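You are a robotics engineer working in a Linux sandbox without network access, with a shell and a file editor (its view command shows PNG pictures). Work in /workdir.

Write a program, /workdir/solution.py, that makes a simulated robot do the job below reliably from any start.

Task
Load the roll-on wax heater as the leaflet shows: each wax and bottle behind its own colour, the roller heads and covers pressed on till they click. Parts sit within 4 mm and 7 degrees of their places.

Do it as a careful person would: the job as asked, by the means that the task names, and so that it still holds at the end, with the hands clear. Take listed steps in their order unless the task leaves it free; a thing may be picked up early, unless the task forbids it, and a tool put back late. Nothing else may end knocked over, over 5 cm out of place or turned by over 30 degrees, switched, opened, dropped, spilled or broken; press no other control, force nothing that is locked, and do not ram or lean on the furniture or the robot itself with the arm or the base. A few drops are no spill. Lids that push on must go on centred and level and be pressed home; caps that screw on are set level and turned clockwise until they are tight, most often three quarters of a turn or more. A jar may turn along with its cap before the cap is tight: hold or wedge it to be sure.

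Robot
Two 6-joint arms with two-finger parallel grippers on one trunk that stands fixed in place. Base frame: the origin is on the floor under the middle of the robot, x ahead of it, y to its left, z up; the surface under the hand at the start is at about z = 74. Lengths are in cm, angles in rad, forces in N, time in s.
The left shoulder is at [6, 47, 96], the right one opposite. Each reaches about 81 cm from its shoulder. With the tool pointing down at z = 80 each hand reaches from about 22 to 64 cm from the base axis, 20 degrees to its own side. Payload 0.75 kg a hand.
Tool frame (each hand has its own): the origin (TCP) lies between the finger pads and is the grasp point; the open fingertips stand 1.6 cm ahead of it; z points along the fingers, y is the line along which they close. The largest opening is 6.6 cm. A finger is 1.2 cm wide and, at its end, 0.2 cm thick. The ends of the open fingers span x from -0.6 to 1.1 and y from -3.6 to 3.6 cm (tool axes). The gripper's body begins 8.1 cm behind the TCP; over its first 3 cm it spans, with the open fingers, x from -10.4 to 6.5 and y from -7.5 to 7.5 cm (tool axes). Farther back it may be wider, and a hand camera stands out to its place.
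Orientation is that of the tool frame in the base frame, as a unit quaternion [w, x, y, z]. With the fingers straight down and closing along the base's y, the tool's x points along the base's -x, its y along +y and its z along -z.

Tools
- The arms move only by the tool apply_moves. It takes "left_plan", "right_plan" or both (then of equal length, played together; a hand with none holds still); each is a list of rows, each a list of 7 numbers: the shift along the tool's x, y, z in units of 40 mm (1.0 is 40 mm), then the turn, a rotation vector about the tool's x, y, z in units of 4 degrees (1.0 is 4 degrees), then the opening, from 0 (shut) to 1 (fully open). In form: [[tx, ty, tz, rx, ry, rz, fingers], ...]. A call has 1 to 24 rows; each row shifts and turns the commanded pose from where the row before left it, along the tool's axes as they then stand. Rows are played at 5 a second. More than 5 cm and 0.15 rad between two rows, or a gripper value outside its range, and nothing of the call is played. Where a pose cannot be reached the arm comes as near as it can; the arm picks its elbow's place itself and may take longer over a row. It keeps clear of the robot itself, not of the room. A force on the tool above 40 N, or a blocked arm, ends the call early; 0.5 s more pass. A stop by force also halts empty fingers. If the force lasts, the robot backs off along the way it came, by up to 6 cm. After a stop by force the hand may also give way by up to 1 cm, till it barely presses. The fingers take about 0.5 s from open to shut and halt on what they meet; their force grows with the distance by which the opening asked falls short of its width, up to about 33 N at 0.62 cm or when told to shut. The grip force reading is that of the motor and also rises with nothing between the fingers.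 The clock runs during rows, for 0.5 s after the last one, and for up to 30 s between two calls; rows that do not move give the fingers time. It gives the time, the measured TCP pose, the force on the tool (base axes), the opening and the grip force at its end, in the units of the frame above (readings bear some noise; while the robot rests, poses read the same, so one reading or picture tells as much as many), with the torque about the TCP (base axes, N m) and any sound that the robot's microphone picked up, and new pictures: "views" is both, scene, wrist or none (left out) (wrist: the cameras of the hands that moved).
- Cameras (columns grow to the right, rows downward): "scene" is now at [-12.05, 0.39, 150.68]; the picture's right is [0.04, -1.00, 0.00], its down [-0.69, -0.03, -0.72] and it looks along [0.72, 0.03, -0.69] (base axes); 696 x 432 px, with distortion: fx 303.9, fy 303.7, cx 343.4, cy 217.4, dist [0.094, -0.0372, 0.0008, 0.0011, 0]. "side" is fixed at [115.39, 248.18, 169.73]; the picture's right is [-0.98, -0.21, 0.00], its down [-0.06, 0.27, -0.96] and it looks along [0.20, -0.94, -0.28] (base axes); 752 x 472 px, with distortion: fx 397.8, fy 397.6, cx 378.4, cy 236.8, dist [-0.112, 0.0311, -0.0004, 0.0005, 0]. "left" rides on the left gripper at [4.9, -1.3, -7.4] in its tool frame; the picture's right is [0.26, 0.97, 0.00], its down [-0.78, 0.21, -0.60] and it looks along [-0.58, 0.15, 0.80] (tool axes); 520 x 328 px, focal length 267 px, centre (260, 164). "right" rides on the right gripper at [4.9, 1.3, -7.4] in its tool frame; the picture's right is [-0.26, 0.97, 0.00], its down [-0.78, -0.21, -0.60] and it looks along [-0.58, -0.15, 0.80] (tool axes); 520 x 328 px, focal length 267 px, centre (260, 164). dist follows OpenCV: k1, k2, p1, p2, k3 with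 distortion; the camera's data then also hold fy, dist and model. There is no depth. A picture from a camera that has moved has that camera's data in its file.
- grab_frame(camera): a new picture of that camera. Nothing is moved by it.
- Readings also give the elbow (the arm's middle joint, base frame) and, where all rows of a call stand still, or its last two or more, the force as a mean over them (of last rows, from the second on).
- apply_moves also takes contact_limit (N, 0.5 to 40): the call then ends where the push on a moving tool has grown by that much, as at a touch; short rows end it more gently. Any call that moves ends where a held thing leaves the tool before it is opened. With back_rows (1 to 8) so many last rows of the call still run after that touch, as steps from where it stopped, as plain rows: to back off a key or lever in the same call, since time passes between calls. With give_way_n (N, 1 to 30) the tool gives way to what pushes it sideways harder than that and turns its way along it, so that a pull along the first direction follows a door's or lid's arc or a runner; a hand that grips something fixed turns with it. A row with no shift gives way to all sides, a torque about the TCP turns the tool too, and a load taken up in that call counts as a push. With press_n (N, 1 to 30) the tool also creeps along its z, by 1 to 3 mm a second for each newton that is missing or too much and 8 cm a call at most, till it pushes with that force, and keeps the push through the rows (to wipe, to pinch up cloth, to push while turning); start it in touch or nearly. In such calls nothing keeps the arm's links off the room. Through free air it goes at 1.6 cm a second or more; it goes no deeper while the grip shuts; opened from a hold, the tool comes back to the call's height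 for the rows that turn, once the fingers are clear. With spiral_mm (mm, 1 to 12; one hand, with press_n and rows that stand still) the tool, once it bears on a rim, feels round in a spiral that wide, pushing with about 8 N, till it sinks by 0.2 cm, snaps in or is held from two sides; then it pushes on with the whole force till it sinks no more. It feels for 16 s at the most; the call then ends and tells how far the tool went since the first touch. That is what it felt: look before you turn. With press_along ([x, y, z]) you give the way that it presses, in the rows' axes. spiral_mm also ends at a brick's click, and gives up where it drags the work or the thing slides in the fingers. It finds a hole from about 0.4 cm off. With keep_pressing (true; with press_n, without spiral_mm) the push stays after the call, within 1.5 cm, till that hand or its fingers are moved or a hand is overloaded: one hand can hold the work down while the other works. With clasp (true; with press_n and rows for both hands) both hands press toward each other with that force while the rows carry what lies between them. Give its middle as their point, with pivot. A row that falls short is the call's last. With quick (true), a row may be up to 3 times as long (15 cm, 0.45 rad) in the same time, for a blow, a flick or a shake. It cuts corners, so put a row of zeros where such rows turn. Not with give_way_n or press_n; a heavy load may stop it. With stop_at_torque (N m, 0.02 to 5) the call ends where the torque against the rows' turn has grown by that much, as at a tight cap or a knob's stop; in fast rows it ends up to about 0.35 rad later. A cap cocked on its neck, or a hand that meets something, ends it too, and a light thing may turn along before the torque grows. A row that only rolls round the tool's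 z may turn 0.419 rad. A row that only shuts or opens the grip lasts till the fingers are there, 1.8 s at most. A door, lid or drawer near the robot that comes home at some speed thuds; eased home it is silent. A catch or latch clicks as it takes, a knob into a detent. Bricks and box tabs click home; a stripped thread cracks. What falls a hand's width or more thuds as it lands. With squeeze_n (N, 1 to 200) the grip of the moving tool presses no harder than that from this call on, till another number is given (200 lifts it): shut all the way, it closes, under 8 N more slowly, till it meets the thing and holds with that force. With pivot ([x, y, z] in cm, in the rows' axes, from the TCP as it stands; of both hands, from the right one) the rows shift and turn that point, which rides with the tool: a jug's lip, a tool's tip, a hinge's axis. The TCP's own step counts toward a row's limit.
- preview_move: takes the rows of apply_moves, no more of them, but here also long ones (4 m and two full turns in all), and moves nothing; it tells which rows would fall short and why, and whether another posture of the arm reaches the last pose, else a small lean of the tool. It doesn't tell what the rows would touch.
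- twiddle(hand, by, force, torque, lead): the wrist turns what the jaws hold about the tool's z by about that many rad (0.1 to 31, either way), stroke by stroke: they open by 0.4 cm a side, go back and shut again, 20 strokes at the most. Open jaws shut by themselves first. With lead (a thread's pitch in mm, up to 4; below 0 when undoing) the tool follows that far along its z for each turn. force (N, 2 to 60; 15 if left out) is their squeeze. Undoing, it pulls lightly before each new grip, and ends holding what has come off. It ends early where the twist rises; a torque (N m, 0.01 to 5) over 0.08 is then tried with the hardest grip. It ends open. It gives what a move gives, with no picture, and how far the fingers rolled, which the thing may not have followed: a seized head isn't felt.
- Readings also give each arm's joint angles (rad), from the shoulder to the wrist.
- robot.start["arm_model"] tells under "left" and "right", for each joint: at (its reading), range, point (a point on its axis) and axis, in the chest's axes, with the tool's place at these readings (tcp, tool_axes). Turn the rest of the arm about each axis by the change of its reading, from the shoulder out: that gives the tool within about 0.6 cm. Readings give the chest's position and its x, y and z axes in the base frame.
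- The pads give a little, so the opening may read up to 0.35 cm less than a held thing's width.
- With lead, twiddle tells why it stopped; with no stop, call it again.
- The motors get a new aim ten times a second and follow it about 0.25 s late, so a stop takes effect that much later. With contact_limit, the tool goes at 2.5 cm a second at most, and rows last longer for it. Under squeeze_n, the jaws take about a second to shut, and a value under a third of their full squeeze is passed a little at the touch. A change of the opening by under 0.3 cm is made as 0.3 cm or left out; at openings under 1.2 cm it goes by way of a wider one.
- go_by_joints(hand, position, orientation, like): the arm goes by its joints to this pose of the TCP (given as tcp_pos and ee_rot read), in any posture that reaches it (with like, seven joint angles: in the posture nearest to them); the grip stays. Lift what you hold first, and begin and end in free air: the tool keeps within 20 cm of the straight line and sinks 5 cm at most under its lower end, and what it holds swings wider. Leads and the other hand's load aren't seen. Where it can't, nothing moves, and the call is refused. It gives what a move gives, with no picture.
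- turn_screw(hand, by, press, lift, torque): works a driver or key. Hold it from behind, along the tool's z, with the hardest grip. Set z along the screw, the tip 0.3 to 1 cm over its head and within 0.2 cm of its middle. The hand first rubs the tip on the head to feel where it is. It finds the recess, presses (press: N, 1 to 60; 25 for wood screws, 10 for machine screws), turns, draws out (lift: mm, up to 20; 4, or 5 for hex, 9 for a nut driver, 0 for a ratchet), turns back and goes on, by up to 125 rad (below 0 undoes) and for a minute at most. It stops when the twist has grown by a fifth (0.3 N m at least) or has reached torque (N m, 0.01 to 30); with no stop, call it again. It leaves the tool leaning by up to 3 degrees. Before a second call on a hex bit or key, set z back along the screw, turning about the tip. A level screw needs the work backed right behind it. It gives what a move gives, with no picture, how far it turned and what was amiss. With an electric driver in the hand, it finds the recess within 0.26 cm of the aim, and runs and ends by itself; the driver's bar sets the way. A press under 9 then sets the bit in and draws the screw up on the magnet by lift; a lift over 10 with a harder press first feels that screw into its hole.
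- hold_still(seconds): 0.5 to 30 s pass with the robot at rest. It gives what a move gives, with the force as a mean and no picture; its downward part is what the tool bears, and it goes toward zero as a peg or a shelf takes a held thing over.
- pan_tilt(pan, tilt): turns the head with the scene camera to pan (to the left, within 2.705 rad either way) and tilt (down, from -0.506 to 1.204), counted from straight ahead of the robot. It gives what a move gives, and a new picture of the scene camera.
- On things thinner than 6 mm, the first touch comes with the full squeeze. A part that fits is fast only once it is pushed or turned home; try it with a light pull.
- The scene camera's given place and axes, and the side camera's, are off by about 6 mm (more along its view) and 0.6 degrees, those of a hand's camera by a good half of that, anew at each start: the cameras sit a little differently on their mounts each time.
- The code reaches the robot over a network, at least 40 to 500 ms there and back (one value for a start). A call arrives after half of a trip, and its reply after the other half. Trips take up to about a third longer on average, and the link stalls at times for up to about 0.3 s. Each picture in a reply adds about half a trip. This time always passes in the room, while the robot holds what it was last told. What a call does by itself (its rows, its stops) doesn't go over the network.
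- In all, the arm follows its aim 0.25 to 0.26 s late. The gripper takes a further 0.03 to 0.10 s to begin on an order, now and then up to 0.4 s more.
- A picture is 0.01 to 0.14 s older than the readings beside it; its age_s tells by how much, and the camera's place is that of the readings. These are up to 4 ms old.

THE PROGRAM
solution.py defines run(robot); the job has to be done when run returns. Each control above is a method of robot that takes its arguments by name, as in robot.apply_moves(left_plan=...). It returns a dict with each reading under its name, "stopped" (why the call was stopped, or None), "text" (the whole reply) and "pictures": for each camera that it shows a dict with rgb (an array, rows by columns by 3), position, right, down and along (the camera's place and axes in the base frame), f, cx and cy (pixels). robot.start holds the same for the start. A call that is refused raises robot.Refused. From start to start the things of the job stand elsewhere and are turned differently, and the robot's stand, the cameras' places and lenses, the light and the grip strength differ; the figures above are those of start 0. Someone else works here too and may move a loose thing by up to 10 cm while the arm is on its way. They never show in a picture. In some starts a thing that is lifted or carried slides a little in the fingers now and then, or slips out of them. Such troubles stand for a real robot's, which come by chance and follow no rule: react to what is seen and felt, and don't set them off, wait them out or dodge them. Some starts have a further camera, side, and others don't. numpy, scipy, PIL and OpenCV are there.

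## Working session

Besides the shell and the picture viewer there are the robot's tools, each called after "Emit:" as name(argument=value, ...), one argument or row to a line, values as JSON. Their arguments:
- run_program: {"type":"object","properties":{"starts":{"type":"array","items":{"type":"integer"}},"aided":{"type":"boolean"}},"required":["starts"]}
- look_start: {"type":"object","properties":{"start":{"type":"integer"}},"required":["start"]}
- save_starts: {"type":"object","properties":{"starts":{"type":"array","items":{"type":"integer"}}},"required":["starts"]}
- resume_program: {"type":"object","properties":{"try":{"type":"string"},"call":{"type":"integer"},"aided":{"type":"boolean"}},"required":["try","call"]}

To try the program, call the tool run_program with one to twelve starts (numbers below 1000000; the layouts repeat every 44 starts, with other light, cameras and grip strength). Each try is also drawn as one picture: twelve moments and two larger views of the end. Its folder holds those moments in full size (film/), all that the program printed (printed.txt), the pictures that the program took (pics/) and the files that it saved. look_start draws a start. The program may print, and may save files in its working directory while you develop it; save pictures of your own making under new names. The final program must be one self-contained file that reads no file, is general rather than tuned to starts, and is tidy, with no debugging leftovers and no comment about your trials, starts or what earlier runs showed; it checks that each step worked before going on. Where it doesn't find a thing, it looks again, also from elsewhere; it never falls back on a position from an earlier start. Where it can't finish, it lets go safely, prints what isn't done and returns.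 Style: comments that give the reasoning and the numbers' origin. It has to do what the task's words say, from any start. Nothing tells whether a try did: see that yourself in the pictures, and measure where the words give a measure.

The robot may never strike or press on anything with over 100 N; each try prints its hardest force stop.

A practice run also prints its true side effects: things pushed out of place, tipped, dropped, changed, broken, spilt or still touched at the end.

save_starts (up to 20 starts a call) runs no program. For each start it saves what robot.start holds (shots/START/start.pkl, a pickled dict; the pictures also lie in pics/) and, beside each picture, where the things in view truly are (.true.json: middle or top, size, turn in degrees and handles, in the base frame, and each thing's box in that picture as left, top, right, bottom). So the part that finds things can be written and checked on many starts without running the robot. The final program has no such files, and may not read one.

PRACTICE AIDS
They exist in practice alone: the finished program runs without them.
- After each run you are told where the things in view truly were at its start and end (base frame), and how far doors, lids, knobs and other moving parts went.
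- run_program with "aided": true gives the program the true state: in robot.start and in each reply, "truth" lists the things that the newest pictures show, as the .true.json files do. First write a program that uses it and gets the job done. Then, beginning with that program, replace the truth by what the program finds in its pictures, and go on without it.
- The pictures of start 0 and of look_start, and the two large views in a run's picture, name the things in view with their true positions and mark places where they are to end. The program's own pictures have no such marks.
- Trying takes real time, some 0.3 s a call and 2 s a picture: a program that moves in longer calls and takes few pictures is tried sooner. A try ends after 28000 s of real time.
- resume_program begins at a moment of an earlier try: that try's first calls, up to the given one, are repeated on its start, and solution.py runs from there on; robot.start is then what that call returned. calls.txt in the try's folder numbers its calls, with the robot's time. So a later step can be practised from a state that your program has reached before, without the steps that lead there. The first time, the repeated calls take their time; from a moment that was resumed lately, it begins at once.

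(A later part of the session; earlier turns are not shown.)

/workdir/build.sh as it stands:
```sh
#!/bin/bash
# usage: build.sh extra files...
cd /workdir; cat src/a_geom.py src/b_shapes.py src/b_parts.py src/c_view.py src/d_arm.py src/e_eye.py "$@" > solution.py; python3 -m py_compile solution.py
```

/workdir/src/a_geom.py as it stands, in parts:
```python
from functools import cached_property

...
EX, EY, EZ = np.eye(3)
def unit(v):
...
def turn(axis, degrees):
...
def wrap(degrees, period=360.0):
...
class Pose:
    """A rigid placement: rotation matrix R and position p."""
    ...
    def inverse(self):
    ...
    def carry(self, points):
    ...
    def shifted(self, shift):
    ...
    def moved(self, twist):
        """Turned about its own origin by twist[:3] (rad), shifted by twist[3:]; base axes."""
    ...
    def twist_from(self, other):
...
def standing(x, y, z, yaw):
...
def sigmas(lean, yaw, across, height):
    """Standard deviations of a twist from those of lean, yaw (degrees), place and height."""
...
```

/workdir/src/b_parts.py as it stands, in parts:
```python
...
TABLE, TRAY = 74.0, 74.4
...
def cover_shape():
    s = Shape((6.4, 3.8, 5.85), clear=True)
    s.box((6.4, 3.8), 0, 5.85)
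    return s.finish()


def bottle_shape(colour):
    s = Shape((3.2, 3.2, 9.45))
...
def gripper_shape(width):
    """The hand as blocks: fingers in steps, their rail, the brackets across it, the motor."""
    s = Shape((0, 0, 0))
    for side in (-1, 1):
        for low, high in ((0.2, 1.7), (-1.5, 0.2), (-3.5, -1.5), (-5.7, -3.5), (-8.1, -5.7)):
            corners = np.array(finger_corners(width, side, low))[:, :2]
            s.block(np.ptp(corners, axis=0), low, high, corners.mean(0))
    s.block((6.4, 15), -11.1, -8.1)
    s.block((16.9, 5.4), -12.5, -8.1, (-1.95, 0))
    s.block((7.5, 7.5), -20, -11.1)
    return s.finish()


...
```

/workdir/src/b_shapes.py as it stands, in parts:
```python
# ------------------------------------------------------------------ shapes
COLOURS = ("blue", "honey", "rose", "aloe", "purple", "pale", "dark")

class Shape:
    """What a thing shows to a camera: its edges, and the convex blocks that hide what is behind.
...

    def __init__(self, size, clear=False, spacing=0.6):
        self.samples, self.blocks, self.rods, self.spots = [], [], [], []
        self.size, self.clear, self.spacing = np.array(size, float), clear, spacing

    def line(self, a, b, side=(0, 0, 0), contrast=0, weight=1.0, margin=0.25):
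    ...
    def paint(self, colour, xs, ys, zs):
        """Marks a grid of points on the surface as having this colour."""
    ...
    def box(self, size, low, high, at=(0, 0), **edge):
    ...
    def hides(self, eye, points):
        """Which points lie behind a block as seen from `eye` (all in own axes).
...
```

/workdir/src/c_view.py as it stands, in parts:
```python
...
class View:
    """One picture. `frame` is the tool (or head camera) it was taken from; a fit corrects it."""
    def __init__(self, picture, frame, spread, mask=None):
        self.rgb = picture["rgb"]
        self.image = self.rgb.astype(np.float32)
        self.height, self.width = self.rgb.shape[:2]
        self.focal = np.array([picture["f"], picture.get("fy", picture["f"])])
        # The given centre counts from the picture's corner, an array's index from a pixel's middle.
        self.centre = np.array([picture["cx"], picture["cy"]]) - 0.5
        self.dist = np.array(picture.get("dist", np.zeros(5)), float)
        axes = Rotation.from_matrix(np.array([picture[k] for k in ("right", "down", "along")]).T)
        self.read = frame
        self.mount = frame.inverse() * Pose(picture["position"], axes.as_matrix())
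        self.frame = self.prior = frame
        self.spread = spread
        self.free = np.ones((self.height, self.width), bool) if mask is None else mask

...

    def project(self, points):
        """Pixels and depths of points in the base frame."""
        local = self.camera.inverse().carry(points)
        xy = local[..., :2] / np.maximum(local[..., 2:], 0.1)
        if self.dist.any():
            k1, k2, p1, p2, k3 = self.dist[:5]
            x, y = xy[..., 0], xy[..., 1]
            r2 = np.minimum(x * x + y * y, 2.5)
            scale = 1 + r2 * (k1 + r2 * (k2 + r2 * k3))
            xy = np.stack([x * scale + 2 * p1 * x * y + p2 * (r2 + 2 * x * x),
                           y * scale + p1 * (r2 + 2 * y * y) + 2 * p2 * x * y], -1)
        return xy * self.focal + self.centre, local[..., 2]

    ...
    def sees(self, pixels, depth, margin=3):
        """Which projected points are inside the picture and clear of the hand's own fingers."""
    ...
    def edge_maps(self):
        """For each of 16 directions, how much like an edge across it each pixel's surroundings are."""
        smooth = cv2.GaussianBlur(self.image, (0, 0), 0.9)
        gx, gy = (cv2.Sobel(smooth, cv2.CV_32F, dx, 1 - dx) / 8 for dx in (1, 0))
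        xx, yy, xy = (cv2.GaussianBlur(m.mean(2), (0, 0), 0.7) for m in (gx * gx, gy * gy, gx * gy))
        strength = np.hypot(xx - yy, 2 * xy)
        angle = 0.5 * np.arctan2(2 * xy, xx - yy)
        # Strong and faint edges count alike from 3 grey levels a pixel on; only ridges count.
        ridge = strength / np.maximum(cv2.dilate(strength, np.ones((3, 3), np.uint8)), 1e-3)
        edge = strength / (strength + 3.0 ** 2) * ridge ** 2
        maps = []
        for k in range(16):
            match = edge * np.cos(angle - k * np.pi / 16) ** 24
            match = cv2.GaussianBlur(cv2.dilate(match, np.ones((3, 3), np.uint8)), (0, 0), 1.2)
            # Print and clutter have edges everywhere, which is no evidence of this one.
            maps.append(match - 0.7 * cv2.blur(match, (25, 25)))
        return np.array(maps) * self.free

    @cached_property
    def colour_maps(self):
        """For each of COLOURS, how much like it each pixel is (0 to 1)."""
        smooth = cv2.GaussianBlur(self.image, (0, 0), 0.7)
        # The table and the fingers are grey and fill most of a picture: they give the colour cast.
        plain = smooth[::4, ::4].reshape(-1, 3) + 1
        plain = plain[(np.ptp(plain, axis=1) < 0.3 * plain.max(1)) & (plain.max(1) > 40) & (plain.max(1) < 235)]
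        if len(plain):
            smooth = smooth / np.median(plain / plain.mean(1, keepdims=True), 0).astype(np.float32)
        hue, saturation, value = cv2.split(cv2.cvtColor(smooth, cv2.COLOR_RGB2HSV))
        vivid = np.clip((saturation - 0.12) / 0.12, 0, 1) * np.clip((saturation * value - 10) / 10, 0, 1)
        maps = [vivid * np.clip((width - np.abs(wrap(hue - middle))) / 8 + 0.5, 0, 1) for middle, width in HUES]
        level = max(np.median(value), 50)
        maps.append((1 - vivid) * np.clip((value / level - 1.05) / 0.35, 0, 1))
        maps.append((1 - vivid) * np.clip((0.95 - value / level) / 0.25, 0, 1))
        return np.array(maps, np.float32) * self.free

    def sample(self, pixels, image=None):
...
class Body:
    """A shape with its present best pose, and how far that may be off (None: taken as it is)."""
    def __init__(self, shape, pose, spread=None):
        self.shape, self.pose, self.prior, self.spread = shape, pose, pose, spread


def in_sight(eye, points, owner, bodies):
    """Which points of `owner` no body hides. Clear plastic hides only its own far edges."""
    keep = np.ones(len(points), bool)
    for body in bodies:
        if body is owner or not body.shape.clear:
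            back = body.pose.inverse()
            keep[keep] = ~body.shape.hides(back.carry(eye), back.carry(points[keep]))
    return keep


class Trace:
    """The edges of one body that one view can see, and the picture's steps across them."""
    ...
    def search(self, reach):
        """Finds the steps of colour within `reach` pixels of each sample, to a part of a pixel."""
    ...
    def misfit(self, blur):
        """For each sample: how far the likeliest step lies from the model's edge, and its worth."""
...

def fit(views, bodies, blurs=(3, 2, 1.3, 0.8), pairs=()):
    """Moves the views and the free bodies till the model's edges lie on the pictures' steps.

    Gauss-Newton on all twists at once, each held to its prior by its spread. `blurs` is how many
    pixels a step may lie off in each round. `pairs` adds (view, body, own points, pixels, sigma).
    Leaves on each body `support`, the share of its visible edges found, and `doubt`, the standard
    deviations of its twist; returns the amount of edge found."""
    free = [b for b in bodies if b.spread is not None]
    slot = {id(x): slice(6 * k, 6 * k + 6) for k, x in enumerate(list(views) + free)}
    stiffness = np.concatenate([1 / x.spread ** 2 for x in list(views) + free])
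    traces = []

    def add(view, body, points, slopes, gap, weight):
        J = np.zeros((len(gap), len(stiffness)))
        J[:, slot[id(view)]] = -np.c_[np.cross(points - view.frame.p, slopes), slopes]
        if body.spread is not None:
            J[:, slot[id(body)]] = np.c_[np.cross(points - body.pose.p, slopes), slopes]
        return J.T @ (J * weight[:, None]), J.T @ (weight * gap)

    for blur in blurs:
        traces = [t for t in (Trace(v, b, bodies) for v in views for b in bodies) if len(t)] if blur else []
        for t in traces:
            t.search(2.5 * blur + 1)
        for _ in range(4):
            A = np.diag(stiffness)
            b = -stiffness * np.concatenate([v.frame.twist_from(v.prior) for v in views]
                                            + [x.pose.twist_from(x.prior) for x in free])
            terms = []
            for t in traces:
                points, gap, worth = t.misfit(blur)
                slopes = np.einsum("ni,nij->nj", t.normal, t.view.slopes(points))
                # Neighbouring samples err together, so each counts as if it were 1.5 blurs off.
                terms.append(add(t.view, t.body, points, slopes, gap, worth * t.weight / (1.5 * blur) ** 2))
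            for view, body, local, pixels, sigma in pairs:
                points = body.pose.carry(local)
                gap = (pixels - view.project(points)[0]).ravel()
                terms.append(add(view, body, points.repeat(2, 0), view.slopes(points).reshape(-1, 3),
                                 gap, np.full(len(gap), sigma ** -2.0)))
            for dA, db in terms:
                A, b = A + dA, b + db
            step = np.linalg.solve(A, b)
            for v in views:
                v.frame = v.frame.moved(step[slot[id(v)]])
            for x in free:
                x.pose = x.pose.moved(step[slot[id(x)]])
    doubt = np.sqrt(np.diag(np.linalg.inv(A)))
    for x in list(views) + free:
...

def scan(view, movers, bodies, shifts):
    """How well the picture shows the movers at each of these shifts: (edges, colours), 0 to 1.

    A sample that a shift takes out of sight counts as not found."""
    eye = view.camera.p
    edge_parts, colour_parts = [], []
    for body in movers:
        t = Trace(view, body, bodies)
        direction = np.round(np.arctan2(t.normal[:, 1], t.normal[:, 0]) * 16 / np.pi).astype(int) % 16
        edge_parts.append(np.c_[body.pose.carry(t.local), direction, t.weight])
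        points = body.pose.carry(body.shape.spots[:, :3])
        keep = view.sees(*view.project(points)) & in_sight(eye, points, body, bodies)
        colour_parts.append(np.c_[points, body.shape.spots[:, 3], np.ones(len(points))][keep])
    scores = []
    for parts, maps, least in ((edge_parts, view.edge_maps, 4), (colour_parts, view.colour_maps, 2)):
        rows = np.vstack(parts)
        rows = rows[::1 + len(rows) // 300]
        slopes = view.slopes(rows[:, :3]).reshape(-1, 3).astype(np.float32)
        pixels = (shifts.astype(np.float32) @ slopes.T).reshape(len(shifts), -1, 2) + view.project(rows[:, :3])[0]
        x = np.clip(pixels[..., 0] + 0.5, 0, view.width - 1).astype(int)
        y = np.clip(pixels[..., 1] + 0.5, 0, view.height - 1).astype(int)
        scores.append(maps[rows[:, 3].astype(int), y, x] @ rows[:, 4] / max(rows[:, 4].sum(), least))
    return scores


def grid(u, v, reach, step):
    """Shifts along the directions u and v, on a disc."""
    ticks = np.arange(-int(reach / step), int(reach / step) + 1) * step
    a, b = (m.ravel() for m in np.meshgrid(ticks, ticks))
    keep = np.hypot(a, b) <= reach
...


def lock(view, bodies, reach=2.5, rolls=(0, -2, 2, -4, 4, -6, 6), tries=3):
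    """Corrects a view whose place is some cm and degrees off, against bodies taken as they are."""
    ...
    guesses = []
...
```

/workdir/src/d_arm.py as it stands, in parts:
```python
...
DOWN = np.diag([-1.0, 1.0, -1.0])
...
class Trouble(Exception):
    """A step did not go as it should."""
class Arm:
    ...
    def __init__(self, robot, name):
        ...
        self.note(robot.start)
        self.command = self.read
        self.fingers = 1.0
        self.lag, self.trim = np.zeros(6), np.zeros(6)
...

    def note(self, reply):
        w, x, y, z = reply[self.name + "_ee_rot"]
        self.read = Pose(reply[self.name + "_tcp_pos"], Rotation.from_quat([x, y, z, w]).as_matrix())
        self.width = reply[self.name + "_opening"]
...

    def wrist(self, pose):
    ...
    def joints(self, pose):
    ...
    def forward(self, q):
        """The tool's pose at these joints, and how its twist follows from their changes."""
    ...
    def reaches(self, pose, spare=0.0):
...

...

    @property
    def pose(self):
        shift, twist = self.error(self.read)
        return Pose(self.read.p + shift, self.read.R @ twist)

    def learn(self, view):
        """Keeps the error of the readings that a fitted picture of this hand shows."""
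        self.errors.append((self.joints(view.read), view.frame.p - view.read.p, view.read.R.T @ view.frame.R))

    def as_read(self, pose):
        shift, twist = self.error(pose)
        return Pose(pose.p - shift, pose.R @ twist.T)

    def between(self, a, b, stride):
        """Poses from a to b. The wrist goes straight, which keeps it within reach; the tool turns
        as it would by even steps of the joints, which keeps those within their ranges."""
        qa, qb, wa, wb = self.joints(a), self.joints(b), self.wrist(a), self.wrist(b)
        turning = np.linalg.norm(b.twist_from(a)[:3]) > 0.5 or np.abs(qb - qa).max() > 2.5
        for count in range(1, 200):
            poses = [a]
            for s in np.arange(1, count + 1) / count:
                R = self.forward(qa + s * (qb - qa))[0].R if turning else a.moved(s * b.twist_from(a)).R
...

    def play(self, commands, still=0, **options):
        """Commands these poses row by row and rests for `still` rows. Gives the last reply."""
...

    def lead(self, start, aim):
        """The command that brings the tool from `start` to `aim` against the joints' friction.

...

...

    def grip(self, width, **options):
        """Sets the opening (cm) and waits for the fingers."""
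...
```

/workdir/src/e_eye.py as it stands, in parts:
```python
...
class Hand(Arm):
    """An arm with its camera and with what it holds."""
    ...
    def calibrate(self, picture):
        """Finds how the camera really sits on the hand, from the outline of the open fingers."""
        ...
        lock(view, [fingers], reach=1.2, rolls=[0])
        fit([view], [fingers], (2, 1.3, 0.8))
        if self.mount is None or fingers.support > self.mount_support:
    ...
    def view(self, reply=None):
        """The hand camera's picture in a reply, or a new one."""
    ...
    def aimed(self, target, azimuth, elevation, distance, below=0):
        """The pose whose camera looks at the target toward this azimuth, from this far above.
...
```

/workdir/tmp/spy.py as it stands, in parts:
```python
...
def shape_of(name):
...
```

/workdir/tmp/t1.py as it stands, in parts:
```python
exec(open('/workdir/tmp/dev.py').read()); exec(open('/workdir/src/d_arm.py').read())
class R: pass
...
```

```bash
cd /workdir; python3 - <<'EOF'
p='/workdir/src/d_arm.py'; s=open(p).read()
a=s.index("    def lead(self"); b=s.index("    def grip(self")
s=s[:a]+'''    def lead(self, start, aim, push=(0, 0, 0)):
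        """The command that brings the tool from `start` to `aim` against the joints' friction,
        and there pushes with the force `push` (N, base axes).

        A joint with less than one step of its encoder to go (1.5 mrad) keeps its present lead."""
        q = self.joints(aim)
        way = q - self.joints(start)
        self.lag = np.select([way < -0.0015, way > 0.0015], self.LAG, self.lag)
        give = self.forward(q)[1][3:].T @ push / self.STIFFNESS
        return self.forward(q + self.lag + give)[0].moved(self.trim)

    def go(self, *poses, stride=STRIDE, push=(0, 0, 0), **options):
        """Moves through these true poses, to within a few millimetres."""
        aims = [self.as_read(pose) for pose in poses]
        if not all(self.reaches(aim, -4) for aim in aims):
            raise Trouble(f"a pose is beyond the {self.name} arm's reach")
        if np.linalg.norm(aims[-1].p - self.read.p) > 12:
            self.trim = np.zeros(6)
        commands = [self.command]
        for aim in aims:
            start = ([self.aim] + self.between(self.aim, aim, stride))[-2]
            commands += self.between(commands[-1], self.lead(start, aim, push), stride)
            self.aim = aim
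        return self.play(commands[1:], still=1, **options)

    def settle(self, pose, heading, point=np.zeros(3), within=0.1, **options):
        """Goes to a pose in free air, till a point that rides with the tool reads `within` cm of
        its place (height counts half).

        Every joint comes in from the side that it will leave behind when the tool goes on along
        `heading`. So its friction acts alike each time, and the miss can be trimmed away."""
        q = self.joints(pose)
        onward = np.sign(self.joints(pose.shifted(heading)) - q)
        run_up = self.forward(q - onward * (0.004, 0.016, 0.012, 0.005, 0.006, 0))[0]
        for _ in range(4):
            reply = self.go(run_up, run_up, pose, stride=1.0, **options)
            # The turn's miss varies by half a degree from call to call, so it counts for less.
            self.trim = self.trim + np.repeat([0.4, 0.8], 3) * self.aim.twist_from(self.read)
            if np.linalg.norm((self.read.carry(point) - self.aim.carry(point)) * (1, 1, 0.5)) < within:
                break
        return reply

    def pulled_in(self, pose):
        """The pose, shifted level toward the shoulder as far as the arm's length asks."""
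        for _ in range(40):
            if self.joints(pose)[2] > self.LOWEST[2]:
                break
            pose = pose.shifted(0.5 * unit((self.shoulder - self.wrist(pose)) * (1, 1, 0)))
        return pose

'''+s[b:]
s=s.replace("        self.command = self.read\n        self.fingers","        self.command = self.aim = self.read\n        self.fingers")
s=s.replace("                self.command = self.read\n","                self.command = self.aim = self.read\n")
open(p,'w').write(s)

p='/workdir/src/c_view.py'; s=open(p).read()
a=s.index("def scan(view"); b=s.index("def grid(")
s=s[:a]+'''def look_up(view, maps, rows, shifts):
    """The weighted mean of the maps at points (rows: point, map's number, weight), for each shift."""
    rows = rows[::1 + len(rows) // 200]
    pixels = view.project((rows[:, :3] + shifts[:, None]).astype(np.float32))[0]
    x = np.clip(pixels[..., 0] + 0.5, 0, view.width - 1).astype(int)
    y = np.clip(pixels[..., 1] + 0.5, 0, view.height - 1).astype(int)
    return maps[rows[:, 3].astype(int), y, x] @ rows[:, 4] / max(rows[:, 4].sum(), 3)


def scan(view, movers, bodies, shifts):
    """How well the picture shows the movers at each of these shifts: (edges, colours), 0 to 1.

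    A sample that a shift takes out of sight counts as not found."""
    eye = view.camera.p
    edges, colours = [], []
    for body in movers:
        t = Trace(view, body, bodies)
        direction = np.round(np.arctan2(t.normal[:, 1], t.normal[:, 0]) * 16 / np.pi).astype(int) % 16
        edges.append(np.c_[body.pose.carry(t.local), direction, t.weight])
        points = body.pose.carry(body.shape.spots[:, :3])
        keep = view.sees(*view.project(points)) & in_sight(eye, points, body, bodies)
        colours.append(np.c_[points, body.shape.spots[:, 3], np.ones(len(points))][keep])
    return (look_up(view, view.edge_maps, np.vstack(edges), shifts),
            look_up(view, view.colour_maps, np.vstack(colours), shifts))


'''+s[b:]
s=s.replace("return np.array(maps) * self.free\n","return np.array(maps) * self.inner\n").replace("return np.array(maps, np.float32) * self.free\n","return np.array(maps, np.float32) * self.inner\n")
s=s.replace('''    def project(self, points):''','''    @property
    def inner(self):
        """The free pixels without the picture's border, which stands for all that lies outside."""
        return np.pad(self.free[1:-1, 1:-1], 1)

    def reduced(self, distance):
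        """This view with pixels of about 1.5 mm at that distance, if its own are much finer."""
        k = int(np.clip(round(0.15 * self.focal[0] / distance), 1, 3))
        if k not in self.reductions:
            small = copy.copy(self)
            small.__dict__.pop("edge_maps", None), small.__dict__.pop("colour_maps", None)
            small.height, small.width = self.height // k, self.width // k
            small.image = cv2.resize(self.image[:small.height * k, :small.width * k],
                                     (small.width, small.height), interpolation=cv2.INTER_AREA)
            small.free = self.free[k // 2::k, k // 2::k][:small.height, :small.width]
            small.focal, small.centre = self.focal / k, (self.centre + 0.5) / k - 0.5
            self.reductions[k] = small
        self.reductions[k].frame = self.frame
        return self.reductions[k]

    def project(self, points):''')
s=s.replace("        self.spread = spread\n        self.free","        self.spread, self.reductions = spread, {}\n        self.free")
s=s.replace('''        maps.append((1 - vivid) * np.clip((0.95 - value / level) / 0.25, 0, 1))
''','''        # The clear covers only tint what is behind them: green falls 2 to 15 % short of red and blue.
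        red, green, blue = cv2.split(smooth)
        tint = ((red + blue) / 2 - green) / (value + 10)
        maps.append(np.clip(np.minimum(tint - 0.01, 0.2 - tint) / 0.025, 0, 1) * (blue > green))
''')
a=s.index("def lock(view")
s=s[:a]+'''def lock(view, bodies, screens=(), reach=2.0, rolls=(0, -2.5, 2.5, -5, 5), tries=2):
    """Corrects a view whose place is some cm and degrees off, against bodies taken as they are.

    `screens` only hide. Gives the share of the bodies' visible edges that the picture shows."""
    camera = view.camera
    fixed = [Body(b.shape, b.pose) for b in bodies]
    distance = min(np.linalg.norm(b.middle - camera.p) for b in bodies)
    guesses = []
    for roll in rolls:
        view.frame = Pose(camera.p, turn(camera.R[:, 2], roll) @ camera.R) * view.mount.inverse()
        small = view.reduced(distance)
        shifts = grid(camera.R[:, 0], camera.R[:, 1], reach, 1.5 * distance / small.focal[0])
        edges, colours = scan(small, fixed, fixed + list(screens), shifts)
        best = np.argmax(edges + 0.5 * colours)
        guesses.append((edges[best] + 0.5 * colours[best], view.frame.shifted(-shifts[best])))
    results = []
    for _, view.frame in sorted(guesses, key=lambda g: -g[0])[:tries]:
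        found = fit([view], fixed, screens, (3.5, 2.5, 1.6, 1.0))
        results.append((found, found / max(sum(b.shown for b in fixed), 5), view.frame))
    _, support, view.frame = max(results, key=lambda r: r[0])
    return support
'''
s=s.replace("def fit(views, bodies, blurs=(3, 2, 1.3, 0.8), pairs=()):","def fit(views, bodies, screens=(), blurs=(3, 2, 1.3, 0.8)):")
s=s.replace('''pixels a step may lie off in each round. `pairs` adds (view, body, own points, pixels, sigma).
''','''pixels a step may lie off in each round; `screens` only hide.
''')
s=s.replace("traces = [t for t in (Trace(v, b, bodies) for v in views for b in bodies) if len(t)] if blur else []","traces = [t for t in (Trace(v, b, [*bodies, *screens]) for v in views for b in bodies) if len(t)]")
a=s.index("            for view, body, local, pixels, sigma in pairs:"); b=s.index("            for dA, db in terms:")
s=s[:a]+s[b:]
s=s.replace('''        self.shape, self.pose, self.prior, self.spread = shape, pose, pose, spread
''','''        self.shape, self.pose, self.prior, self.spread = shape, pose, pose, spread

    @property
    def middle(self):
        return self.pose.carry((0, 0, self.shape.size[2] / 2))
''')
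s=s.replace('''        if body is owner or not body.shape.clear:
            back = body.pose.inverse()
            keep[keep] = ~body.shape.hides(back.carry(eye), back.carry(points[keep]))
''','''        back = body.pose.inverse()
        # A hand hides nothing from its own camera beyond what that picture's mask covers.
        if (body is owner or not body.shape.clear) and not (body.shape.hand and np.linalg.norm(back.carry(eye)) < 11):
            keep[keep] = ~body.shape.hides(back.carry(eye), back.carry(points[keep]))
''')
open(p,'w').write(s)
p='/workdir/src/b_shapes.py'; s=open(p).read()
s=s.replace('"pale", "dark")','"pale", "lilac")').replace("clear=False, spacing=0.6):","clear=False, hand=False, spacing=0.6):").replace("self.size, self.clear, self.spacing = np.array(size, float), clear, spacing","self.size, self.clear, self.hand, self.spacing = np.array(size, float), clear, hand, spacing")
open(p,'w').write(s)
p='/workdir/src/b_parts.py'; s=open(p).read()
s=s.replace('''    s.box((6.4, 3.8), 0, 5.85)
''','''    s.box((6.4, 3.8), 0, 5.85)
    s.paint("lilac", (-2.4, 0, 2.4), (-1.2, 1.2), [5.85])
    s.paint("lilac", (-2.4, 2.4), (-1.9, 1.9), (1, 4))
    s.paint("lilac", (-3.2, 3.2), [0], (1, 4))
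''').replace('''the brackets across it, the motor."""
    s = Shape((0, 0, 0))''','''the brackets across it, the motor."""
    s = Shape((0, 0, 0), hand=True)''')
open(p,'w').write(s)
p='/workdir/src/a_geom.py'; s=open(p).read()
s=s.replace("from functools import cached_property","import copy\nimport itertools\nfrom functools import cached_property")
open(p,'w').write(s)
p='/workdir/src/e_eye.py'; s=open(p).read()
s=s.replace("fit([view], [fingers], (2, 1.3, 0.8))","fit([view], [fingers], blurs=(2, 1.3, 0.8))")
open(p,'w').write(s)
EOF
cat > src/c_seek.py <<'EOF'


def seeds(view, shape, centre, reach, count):
    """The likeliest places on the table for a shape of any yaw, by its colours alone."""
    spots = shape.spots[shape.spots[:, 2] >= 0.3 * shape.size[2]]
    rows = np.c_[spots[:, :2] * 0.3, spots[:, 2:], np.ones(len(spots))] + (*centre, 0, 0)
    shifts = grid(EX, EY, reach, 0.8)
    scores = look_up(view, view.colour_maps, rows, shifts)
    places = []
    while len(places) < count and scores.max() > 0.2:
        best = shifts[np.argmax(scores)]
        places.append(centre + best)
        scores[np.linalg.norm(shifts - best, axis=1) < 2.8] = 0
    return places


def seek(view, shape, place, reach, yaws, screens):
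    """The best standing pose of a shape within `reach` of a place, as a fitted body with a score."""
    distance = np.linalg.norm(place + (0, 0, shape.size[2] / 2) - view.camera.p)
    small = view.reduced(distance)
    shifts = grid(EX, EY, reach, 1.5 * distance / small.focal[0])
    guesses = []
    for yaw in yaws:
        body = Body(shape, standing(*place, yaw), sigmas(0.7, 8, 1.0, 0.1))
        edges, colours = scan(small, [body], [body, *screens], shifts)
        best = np.argmax(edges + 0.6 * colours)
        body.pose = body.prior = body.pose.shifted(shifts[best])
        guesses.append((edges[best] + 0.6 * colours[best], body))
    body = max(guesses, key=lambda g: g[0])[1]
    still = copy.copy(view)
    still.prior, still.spread = view.frame, sigmas(0.01, 0.01, 0.01, 0.01)
    fit([still], [body], screens, (2.5, 1.6, 1.0) if small.width == view.width else (4, 2.5, 1.6, 1.0))
    body.edges, body.colours = (s[0] for s in scan(small, [body], [body, *screens], np.zeros((1, 3))))
    body.score = body.edges + 0.6 * body.colours
    return body
EOF
sed -i 's#src/c_view.py#src/c_view.py src/c_seek.py#' build.sh; ./build.sh tmp/spy.py
cat > tmp/dev.py <<'EOF'
import pickle,json,sys,time,glob
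for f in ('a_geom','b_shapes','b_parts','c_view','c_seek','d_arm','e_eye','spy'): exec(open(f'/workdir/{"tmp" if f=="spy" else "src"}/{f}.py').read())
def tool(r,h):
    q=r[h+'_ee_rot']; return Pose(r[h+'_tcp_pos'],Rotation.from_quat([*q[1:],q[0]]).as_matrix())
def draw(view,bodies,sc=3,crop=None,flip=True,text='',gamma=.8,screens=()):
    im=cv2.resize((255*(view.rgb[:,:,::-1]/255.)**gamma).astype('u1'),None,fx=sc,fy=sc,interpolation=cv2.INTER_CUBIC)
    for b in bodies:
        t=Trace(view,b,[*bodies,*screens])
        if not len(t): continue
        t.search(3); w=t.misfit(.7)[2]
        for p,a,k in zip(t.pixels,t.along,w):
            p=(p+.5)*sc-.5
            cv2.line(im,tuple(((p-a*2)*8).astype(int)),tuple(((p+a*2)*8).astype(int)),(0,255,255) if k>.5 else (0,0,255),1,cv2.LINE_AA,3)
    if flip: im=im[::-1,::-1]
    if crop: x,y,w,h=[int(c*sc) for c in crop]; im=im[y:y+h,x:x+w]
    im=np.ascontiguousarray(im); cv2.putText(im,text,(5,20),0,.6,(0,255,255),1)
    return im
def mont(ims,nc,name='/workdir/tmp/a.png'):
    H=max(i.shape[0] for i in ims);W=max(i.shape[1] for i in ims)
    ims=[cv2.copyMakeBorder(i,0,H-i.shape[0],0,W-i.shape[1],0) for i in ims]
    while len(ims)%nc: ims.append(ims[0]*0)
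    cv2.imwrite(name,np.vstack([np.hstack(ims[i:i+nc]) for i in range(0,len(ims),nc)]))
def truth_of(s):
    T={}
    for f in glob.glob(f'/workdir/shots/{s}/pics/*.true.json'):
        for t in json.load(open(f))['things']: T[(t['name'],tuple(t['centre']))]=t
    return list(T.values())
EOF
cat > tmp/t3.py <<'EOF'
exec(open('/workdir/tmp/dev.py').read())
ims=[]
for s in (5,3,8,34,13,2):
    r=pickle.load(open(f'shots/{s}/start.pkl','rb')); T=truth_of(s)
    pic=r['pictures']['scene']; v=View(pic,Pose(pic['position']),sigmas(.6,.6,.6,.6))
    t0=time.time(); out=[]
    for name,n in (('bottle clean',1),('bottle oil',1),('aloe cartridge',1),('honey cartridge',1),('rose cartridge',1),('piece',3),('roller',3),('cover',3)):
        sh=shape_of(name)
        C=[seek(v,sh,p,2.2,[0] if 'bottle' in name else range(0,180,15),[]) for p in seeds(v,sh,np.array([54,0,TRAY]),62,14) if 30<p[0]<76]
        C.sort(key=lambda b:-b.score); K=[]
        for b in C:
            if all(np.linalg.norm(b.pose.p-k.pose.p)>2.5 for k in K): K.append(b)
        txt=[]
        for b in K[:n+2]:
            t=min([t for t in T if all(w in t['name'] for w in name.split())],key=lambda t:np.linalg.norm(t['centre'][:2]-b.pose.p[:2]),default=None)
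            txt.append('%.2f/%.2f/%.2f d%.1f y%.0f'%(b.edges,b.colours,b.support,np.linalg.norm(t['centre'][:2]-b.pose.p[:2]),wrap(b.pose.yaw-t['yaw'],180)) if t else '-')
        print(s,name,' | '.join(txt)); out+=K[:n]
    print(time.time()-t0)
    c=v.project(np.array([54,0,77.]))[0]
    ims.append(draw(v,out,2.5,(max(c[0]-180,0),max(c[1]-65,0),360,130),flip=False))
mont(ims,2)
EOF
python3 tmp/t3.py
```

```text
5 bottle clean 0.42/1.00/0.80 d2.0 y-81 | 0.13/0.40/0.49 d5.6 y-81 | 0.06/0.32/0.41 d30.3 y-81
5 bottle oil 0.37/1.00/0.79 d1.2 y82 | 0.10/0.91/0.58 d75.4 y82 | 0.07/0.95/0.39 d76.9 y82
5 aloe cartridge 0.33/0.92/0.72 d1.2 y6 | 0.08/0.60/0.51 d3.4 y83 | 0.08/0.44/0.47 d7.0 y-88
5 honey cartridge 0.16/0.82/0.46 d0.6 y45 | 0.05/0.97/0.30 d28.4 y87 | 0.04/0.99/0.28 d26.1 y87
5 rose cartridge 0.14/0.26/0.45 d2.3 y62 | 0.14/0.06/0.49 d44.4 y-45
5 piece 0.26/1.00/0.67 d2.4 y0 | 0.25/0.99/0.69 d2.5 y-0 | 0.24/1.00/0.63 d3.3 y-90 | 0.12/0.92/0.61 d4.1 y-79 | 0.19/0.48/0.56 d77.0 y61
5 roller 0.41/0.77/0.65 d1.4 y-6 | 0.41/0.73/0.72 d1.3 y0 | 0.33/0.86/0.70 d1.3 y-7 | 0.16/0.99/0.66 d14.0 y-14 | 0.21/0.71/0.57 d15.6 y59
5 cover 0.25/0.93/0.64 d3.3 y86 | 0.28/0.80/0.74 d1.9 y0 | 0.21/0.84/0.51 d2.4 y-86 | 0.18/0.87/0.59 d5.2 y11 | 0.13/0.84/0.48 d4.2 y15
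2.7537710666656494
3 bottle clean 0.33/1.00/0.77 d2.2 y-83 | 0.38/0.40/0.79 d77.2 y-83 | 0.14/0.40/0.56 d75.3 y-83
3 bottle oil 0.39/1.00/0.79 d1.7 y80 | 0.03/0.95/0.53 d77.5 y80 | 0.05/0.90/0.53 d78.6 y80
3 aloe cartridge 0.34/1.00/0.80 d1.9 y1 | 0.25/0.52/0.59 d3.6 y57 | 0.13/0.46/0.38 d7.3 y-28
3 honey cartridge 0.06/1.00/0.30 d24.9 y83 | 0.05/1.00/0.33 d25.4 y85 | 0.06/0.96/0.33 d27.1 y84
3 rose cartridge 0.25/0.82/0.66 d2.0 y2 | 0.19/0.61/0.53 d2.0 y74 | 0.23/0.53/0.56 d4.4 y0
3 piece 0.22/1.00/0.61 d2.5 y-4 | 0.23/0.97/0.60 d3.4 y-89 | 0.16/0.88/0.58 d1.3 y87 | 0.14/0.85/0.64 d4.1 y-62 | 0.21/0.73/0.51 d77.2 y57
3 roller 0.43/1.00/0.72 d1.7 y-2 | 0.29/1.00/0.63 d1.7 y3 | 0.31/0.95/0.58 d2.3 y9 | 0.23/0.83/0.56 d16.9 y61 | 0.18/0.92/0.68 d14.9 y-3
3 cover 0.28/0.69/0.72 d9.7 y-1 | 0.16/0.77/0.69 d11.0 y-89 | 0.14/0.79/0.54 d4.3 y-5 | 0.15/0.71/0.55 d12.3 y-3 | 0.16/0.62/0.60 d5.4 y-72
3.135133743286133
8 bottle clean 0.35/1.00/0.81 d0.8 y-86 | 0.04/0.53/0.47 d29.5 y-86 | 0.12/0.31/0.56 d4.2 y-86
8 bottle oil 0.40/1.00/0.80 d0.5 y80 | 0.04/0.83/0.53 d80.2 y80 | 0.11/0.70/0.52 d75.7 y80
8 aloe cartridge 0.37/1.00/0.77 d0.6 y3 | 0.21/0.44/0.54 d3.0 y-27 | 0.26/0.29/0.58 d5.3 y58
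8 honey cartridge 0.06/1.00/0.34 d28.6 y84 | 0.05/1.00/0.32 d30.6 y88 | 0.04/1.00/0.30 d23.7 y85
8 rose cartridge 0.29/0.18/0.51 d2.6 y70 | 0.11/0.21/0.38 d10.3 y41 | 0.11/0.05/0.39 d46.0 y-44
8 piece 0.29/0.98/0.67 d0.9 y6 | 0.34/0.79/0.71 d0.9 y0 | 0.16/0.99/0.64 d3.3 y90 | 0.07/0.81/0.52 d2.0 y-64 | 0.20/0.28/0.52 d75.3 y56
8 roller 0.12/1.00/0.49 d32.0 y-22 | 0.07/1.00/0.38 d31.2 y-86 | 0.07/1.00/0.38 d28.4 y8 | 0.08/0.97/0.39 d30.2 y89 | 0.08/0.95/0.36 d28.7 y-21
8 cover 0.41/0.91/0.84 d0.7 y3 | 0.31/0.95/0.75 d0.8 y-0 | 0.18/0.92/0.65 d2.5 y-89 | 0.32/0.67/0.72 d10.9 y-3 | 0.20/0.85/0.62 d3.2 y18
2.9859113693237305
34 bottle clean 0.40/1.00/0.82 d1.6 y-80 | 0.10/0.38/0.55 d2.5 y-80 | 0.09/0.32/0.46 d92.6 y-80
34 bottle oil 0.36/1.00/0.80 d1.5 y83 | 0.11/0.98/0.53 d79.5 y83 | 0.07/1.00/0.54 d79.0 y83
34 aloe cartridge 0.33/0.94/0.67 d1.6 y4 | 0.18/0.56/0.51 d1.9 y-10 | 0.18/0.50/0.53 d4.9 y84
34 honey cartridge 0.12/0.92/0.35 d39.8 y88
34 rose cartridge 0.18/0.36/0.51 d2.7 y79 | 0.19/0.18/0.54 d3.7 y76 | 0.22/0.00/0.52 d8.6 y83
34 piece 0.34/0.97/0.72 d1.4 y-2 | 0.26/1.00/0.64 d1.4 y-1 | 0.26/1.00/0.68 d1.8 y1 | 0.17/0.61/0.52 d75.8 y-11
34 roller 0.14/0.99/0.44 d35.6 y86 | 0.16/0.94/0.50 d29.9 y-81 | 0.07/0.97/0.38 d23.4 y-79 | 0.21/0.73/0.32 d33.1 y-35 | 0.06/0.93/0.38 d18.1 y37
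34 cover 0.44/0.93/0.83 d1.5 y-1 | 0.31/0.95/0.79 d1.5 y0 | 0.29/0.93/0.80 d1.5 y-3 | 0.06/0.85/0.44 d1.8 y-21 | 0.22/0.40/0.67 d24.7 y48
2.4102680683135986
13 bottle clean 0.39/1.00/0.83 d1.1 y-80 | 0.33/0.40/0.83 d76.7 y-80 | 0.16/0.33/0.62 d73.9 y-80
13 bottle oil 0.33/1.00/0.83 d0.7 y80 | 0.04/0.98/0.52 d80.4 y80 | 0.05/0.94/0.46 d78.3 y80
13 aloe cartridge 0.31/0.94/0.76 d0.9 y6 | 0.10/0.59/0.45 d3.3 y64 | 0.09/0.49/0.45 d6.2 y82
13 honey cartridge 
13 rose cartridge 0.34/0.57/0.57 d6.2 y63 | 0.30/0.61/0.57 d3.8 y63 | 0.17/0.44/0.49 d9.6 y60
13 piece 0.26/0.95/0.70 d1.2 y-4 | 0.24/0.98/0.62 d2.9 y-90 | 0.13/0.95/0.61 d3.0 y-90 | 0.09/0.79/0.60 d1.6 y-64 | 0.14/0.61/0.50 d77.5 y63
13 roller 0.21/0.82/0.60 d15.7 y59 | 0.39/0.50/0.74 d0.8 y-1 | 0.37/0.51/0.75 d0.8 y-9 | 0.44/0.28/0.68 d1.0 y7 | 0.06/0.87/0.33 d32.4 y83
13 cover 0.42/0.70/0.79 d0.9 y-0 | 0.17/0.87/0.50 d2.5 y4 | 0.11/0.77/0.53 d15.5 y-57 | 0.12/0.71/0.53 d2.1 y81 | 0.22/0.54/0.62 d10.8 y24
2.3554458618164062
2 bottle clean 0.41/1.00/0.78 d0.5 y-78 | 0.44/0.40/0.79 d78.2 y-78 | 0.12/0.40/0.51 d4.0 y-78
2 bottle oil 0.45/1.00/0.79 d0.4 y75 | 0.04/1.00/0.46 d82.0 y75 | 0.07/0.90/0.44 d82.3 y75
2 aloe cartridge 0.35/0.96/0.73 d0.1 y1 | 0.14/0.59/0.40 d7.8 y66 | 0.07/0.67/0.50 d3.5 y76
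2 honey cartridge 0.27/0.89/0.67 d0.3 y6 | 0.06/0.99/0.23 d23.0 y80 | 0.05/1.00/0.21 d23.9 y64
2 rose cartridge 
2 piece 0.34/0.93/0.69 d0.4 y-5 | 0.18/1.00/0.62 d3.4 y4 | 0.17/0.94/0.58 d0.9 y-15 | 0.11/0.92/0.54 d3.4 y-65 | 0.24/0.65/0.55 d77.2 y66
2 roller 0.29/0.78/0.57 d15.2 y52 | 0.07/0.97/0.35 d28.7 y84 | 0.07/0.95/0.33 d32.9 y78 | 0.05/0.97/0.33 d30.6 y79 | 0.07/0.91/0.31 d28.3 y-89
2 cover 0.39/0.91/0.79 d0.4 y-1 | 0.24/0.92/0.63 d2.3 y-59 | 0.16/0.98/0.62 d3.2 y11 | 0.19/0.86/0.62 d3.5 y-62 | 0.17/0.83/0.49 d7.4 y-1
2.5807342529296875
```

```bash
cd /workdir; cat > tmp/x4.py <<'EOF'
def work(robot):
    L,R=Hand(robot,'left'),Hand(robot,'right')
    for h in (L,R): h.calibrate(robot.start['pictures'][h.name]); print(h.mount.p,h.mount_support)
    R.go(Pose((24,-55,100),DOWN))
    for h,ys in ((L,(8,21,34,47)),(R,(-3,-16,-29,-42))):
        for y in ys:
            h.go(h.pulled_in(h.aimed(np.array([55,y,78.]),0,66,32)),views='wrist'); print(np.degrees(h.joints(h.read)),h.read.p)
        h.go(Pose((24,55*h.side,100),DOWN))
EOF
./build.sh tmp/spy.py tmp/x4.py
```

```text
(no output)
```

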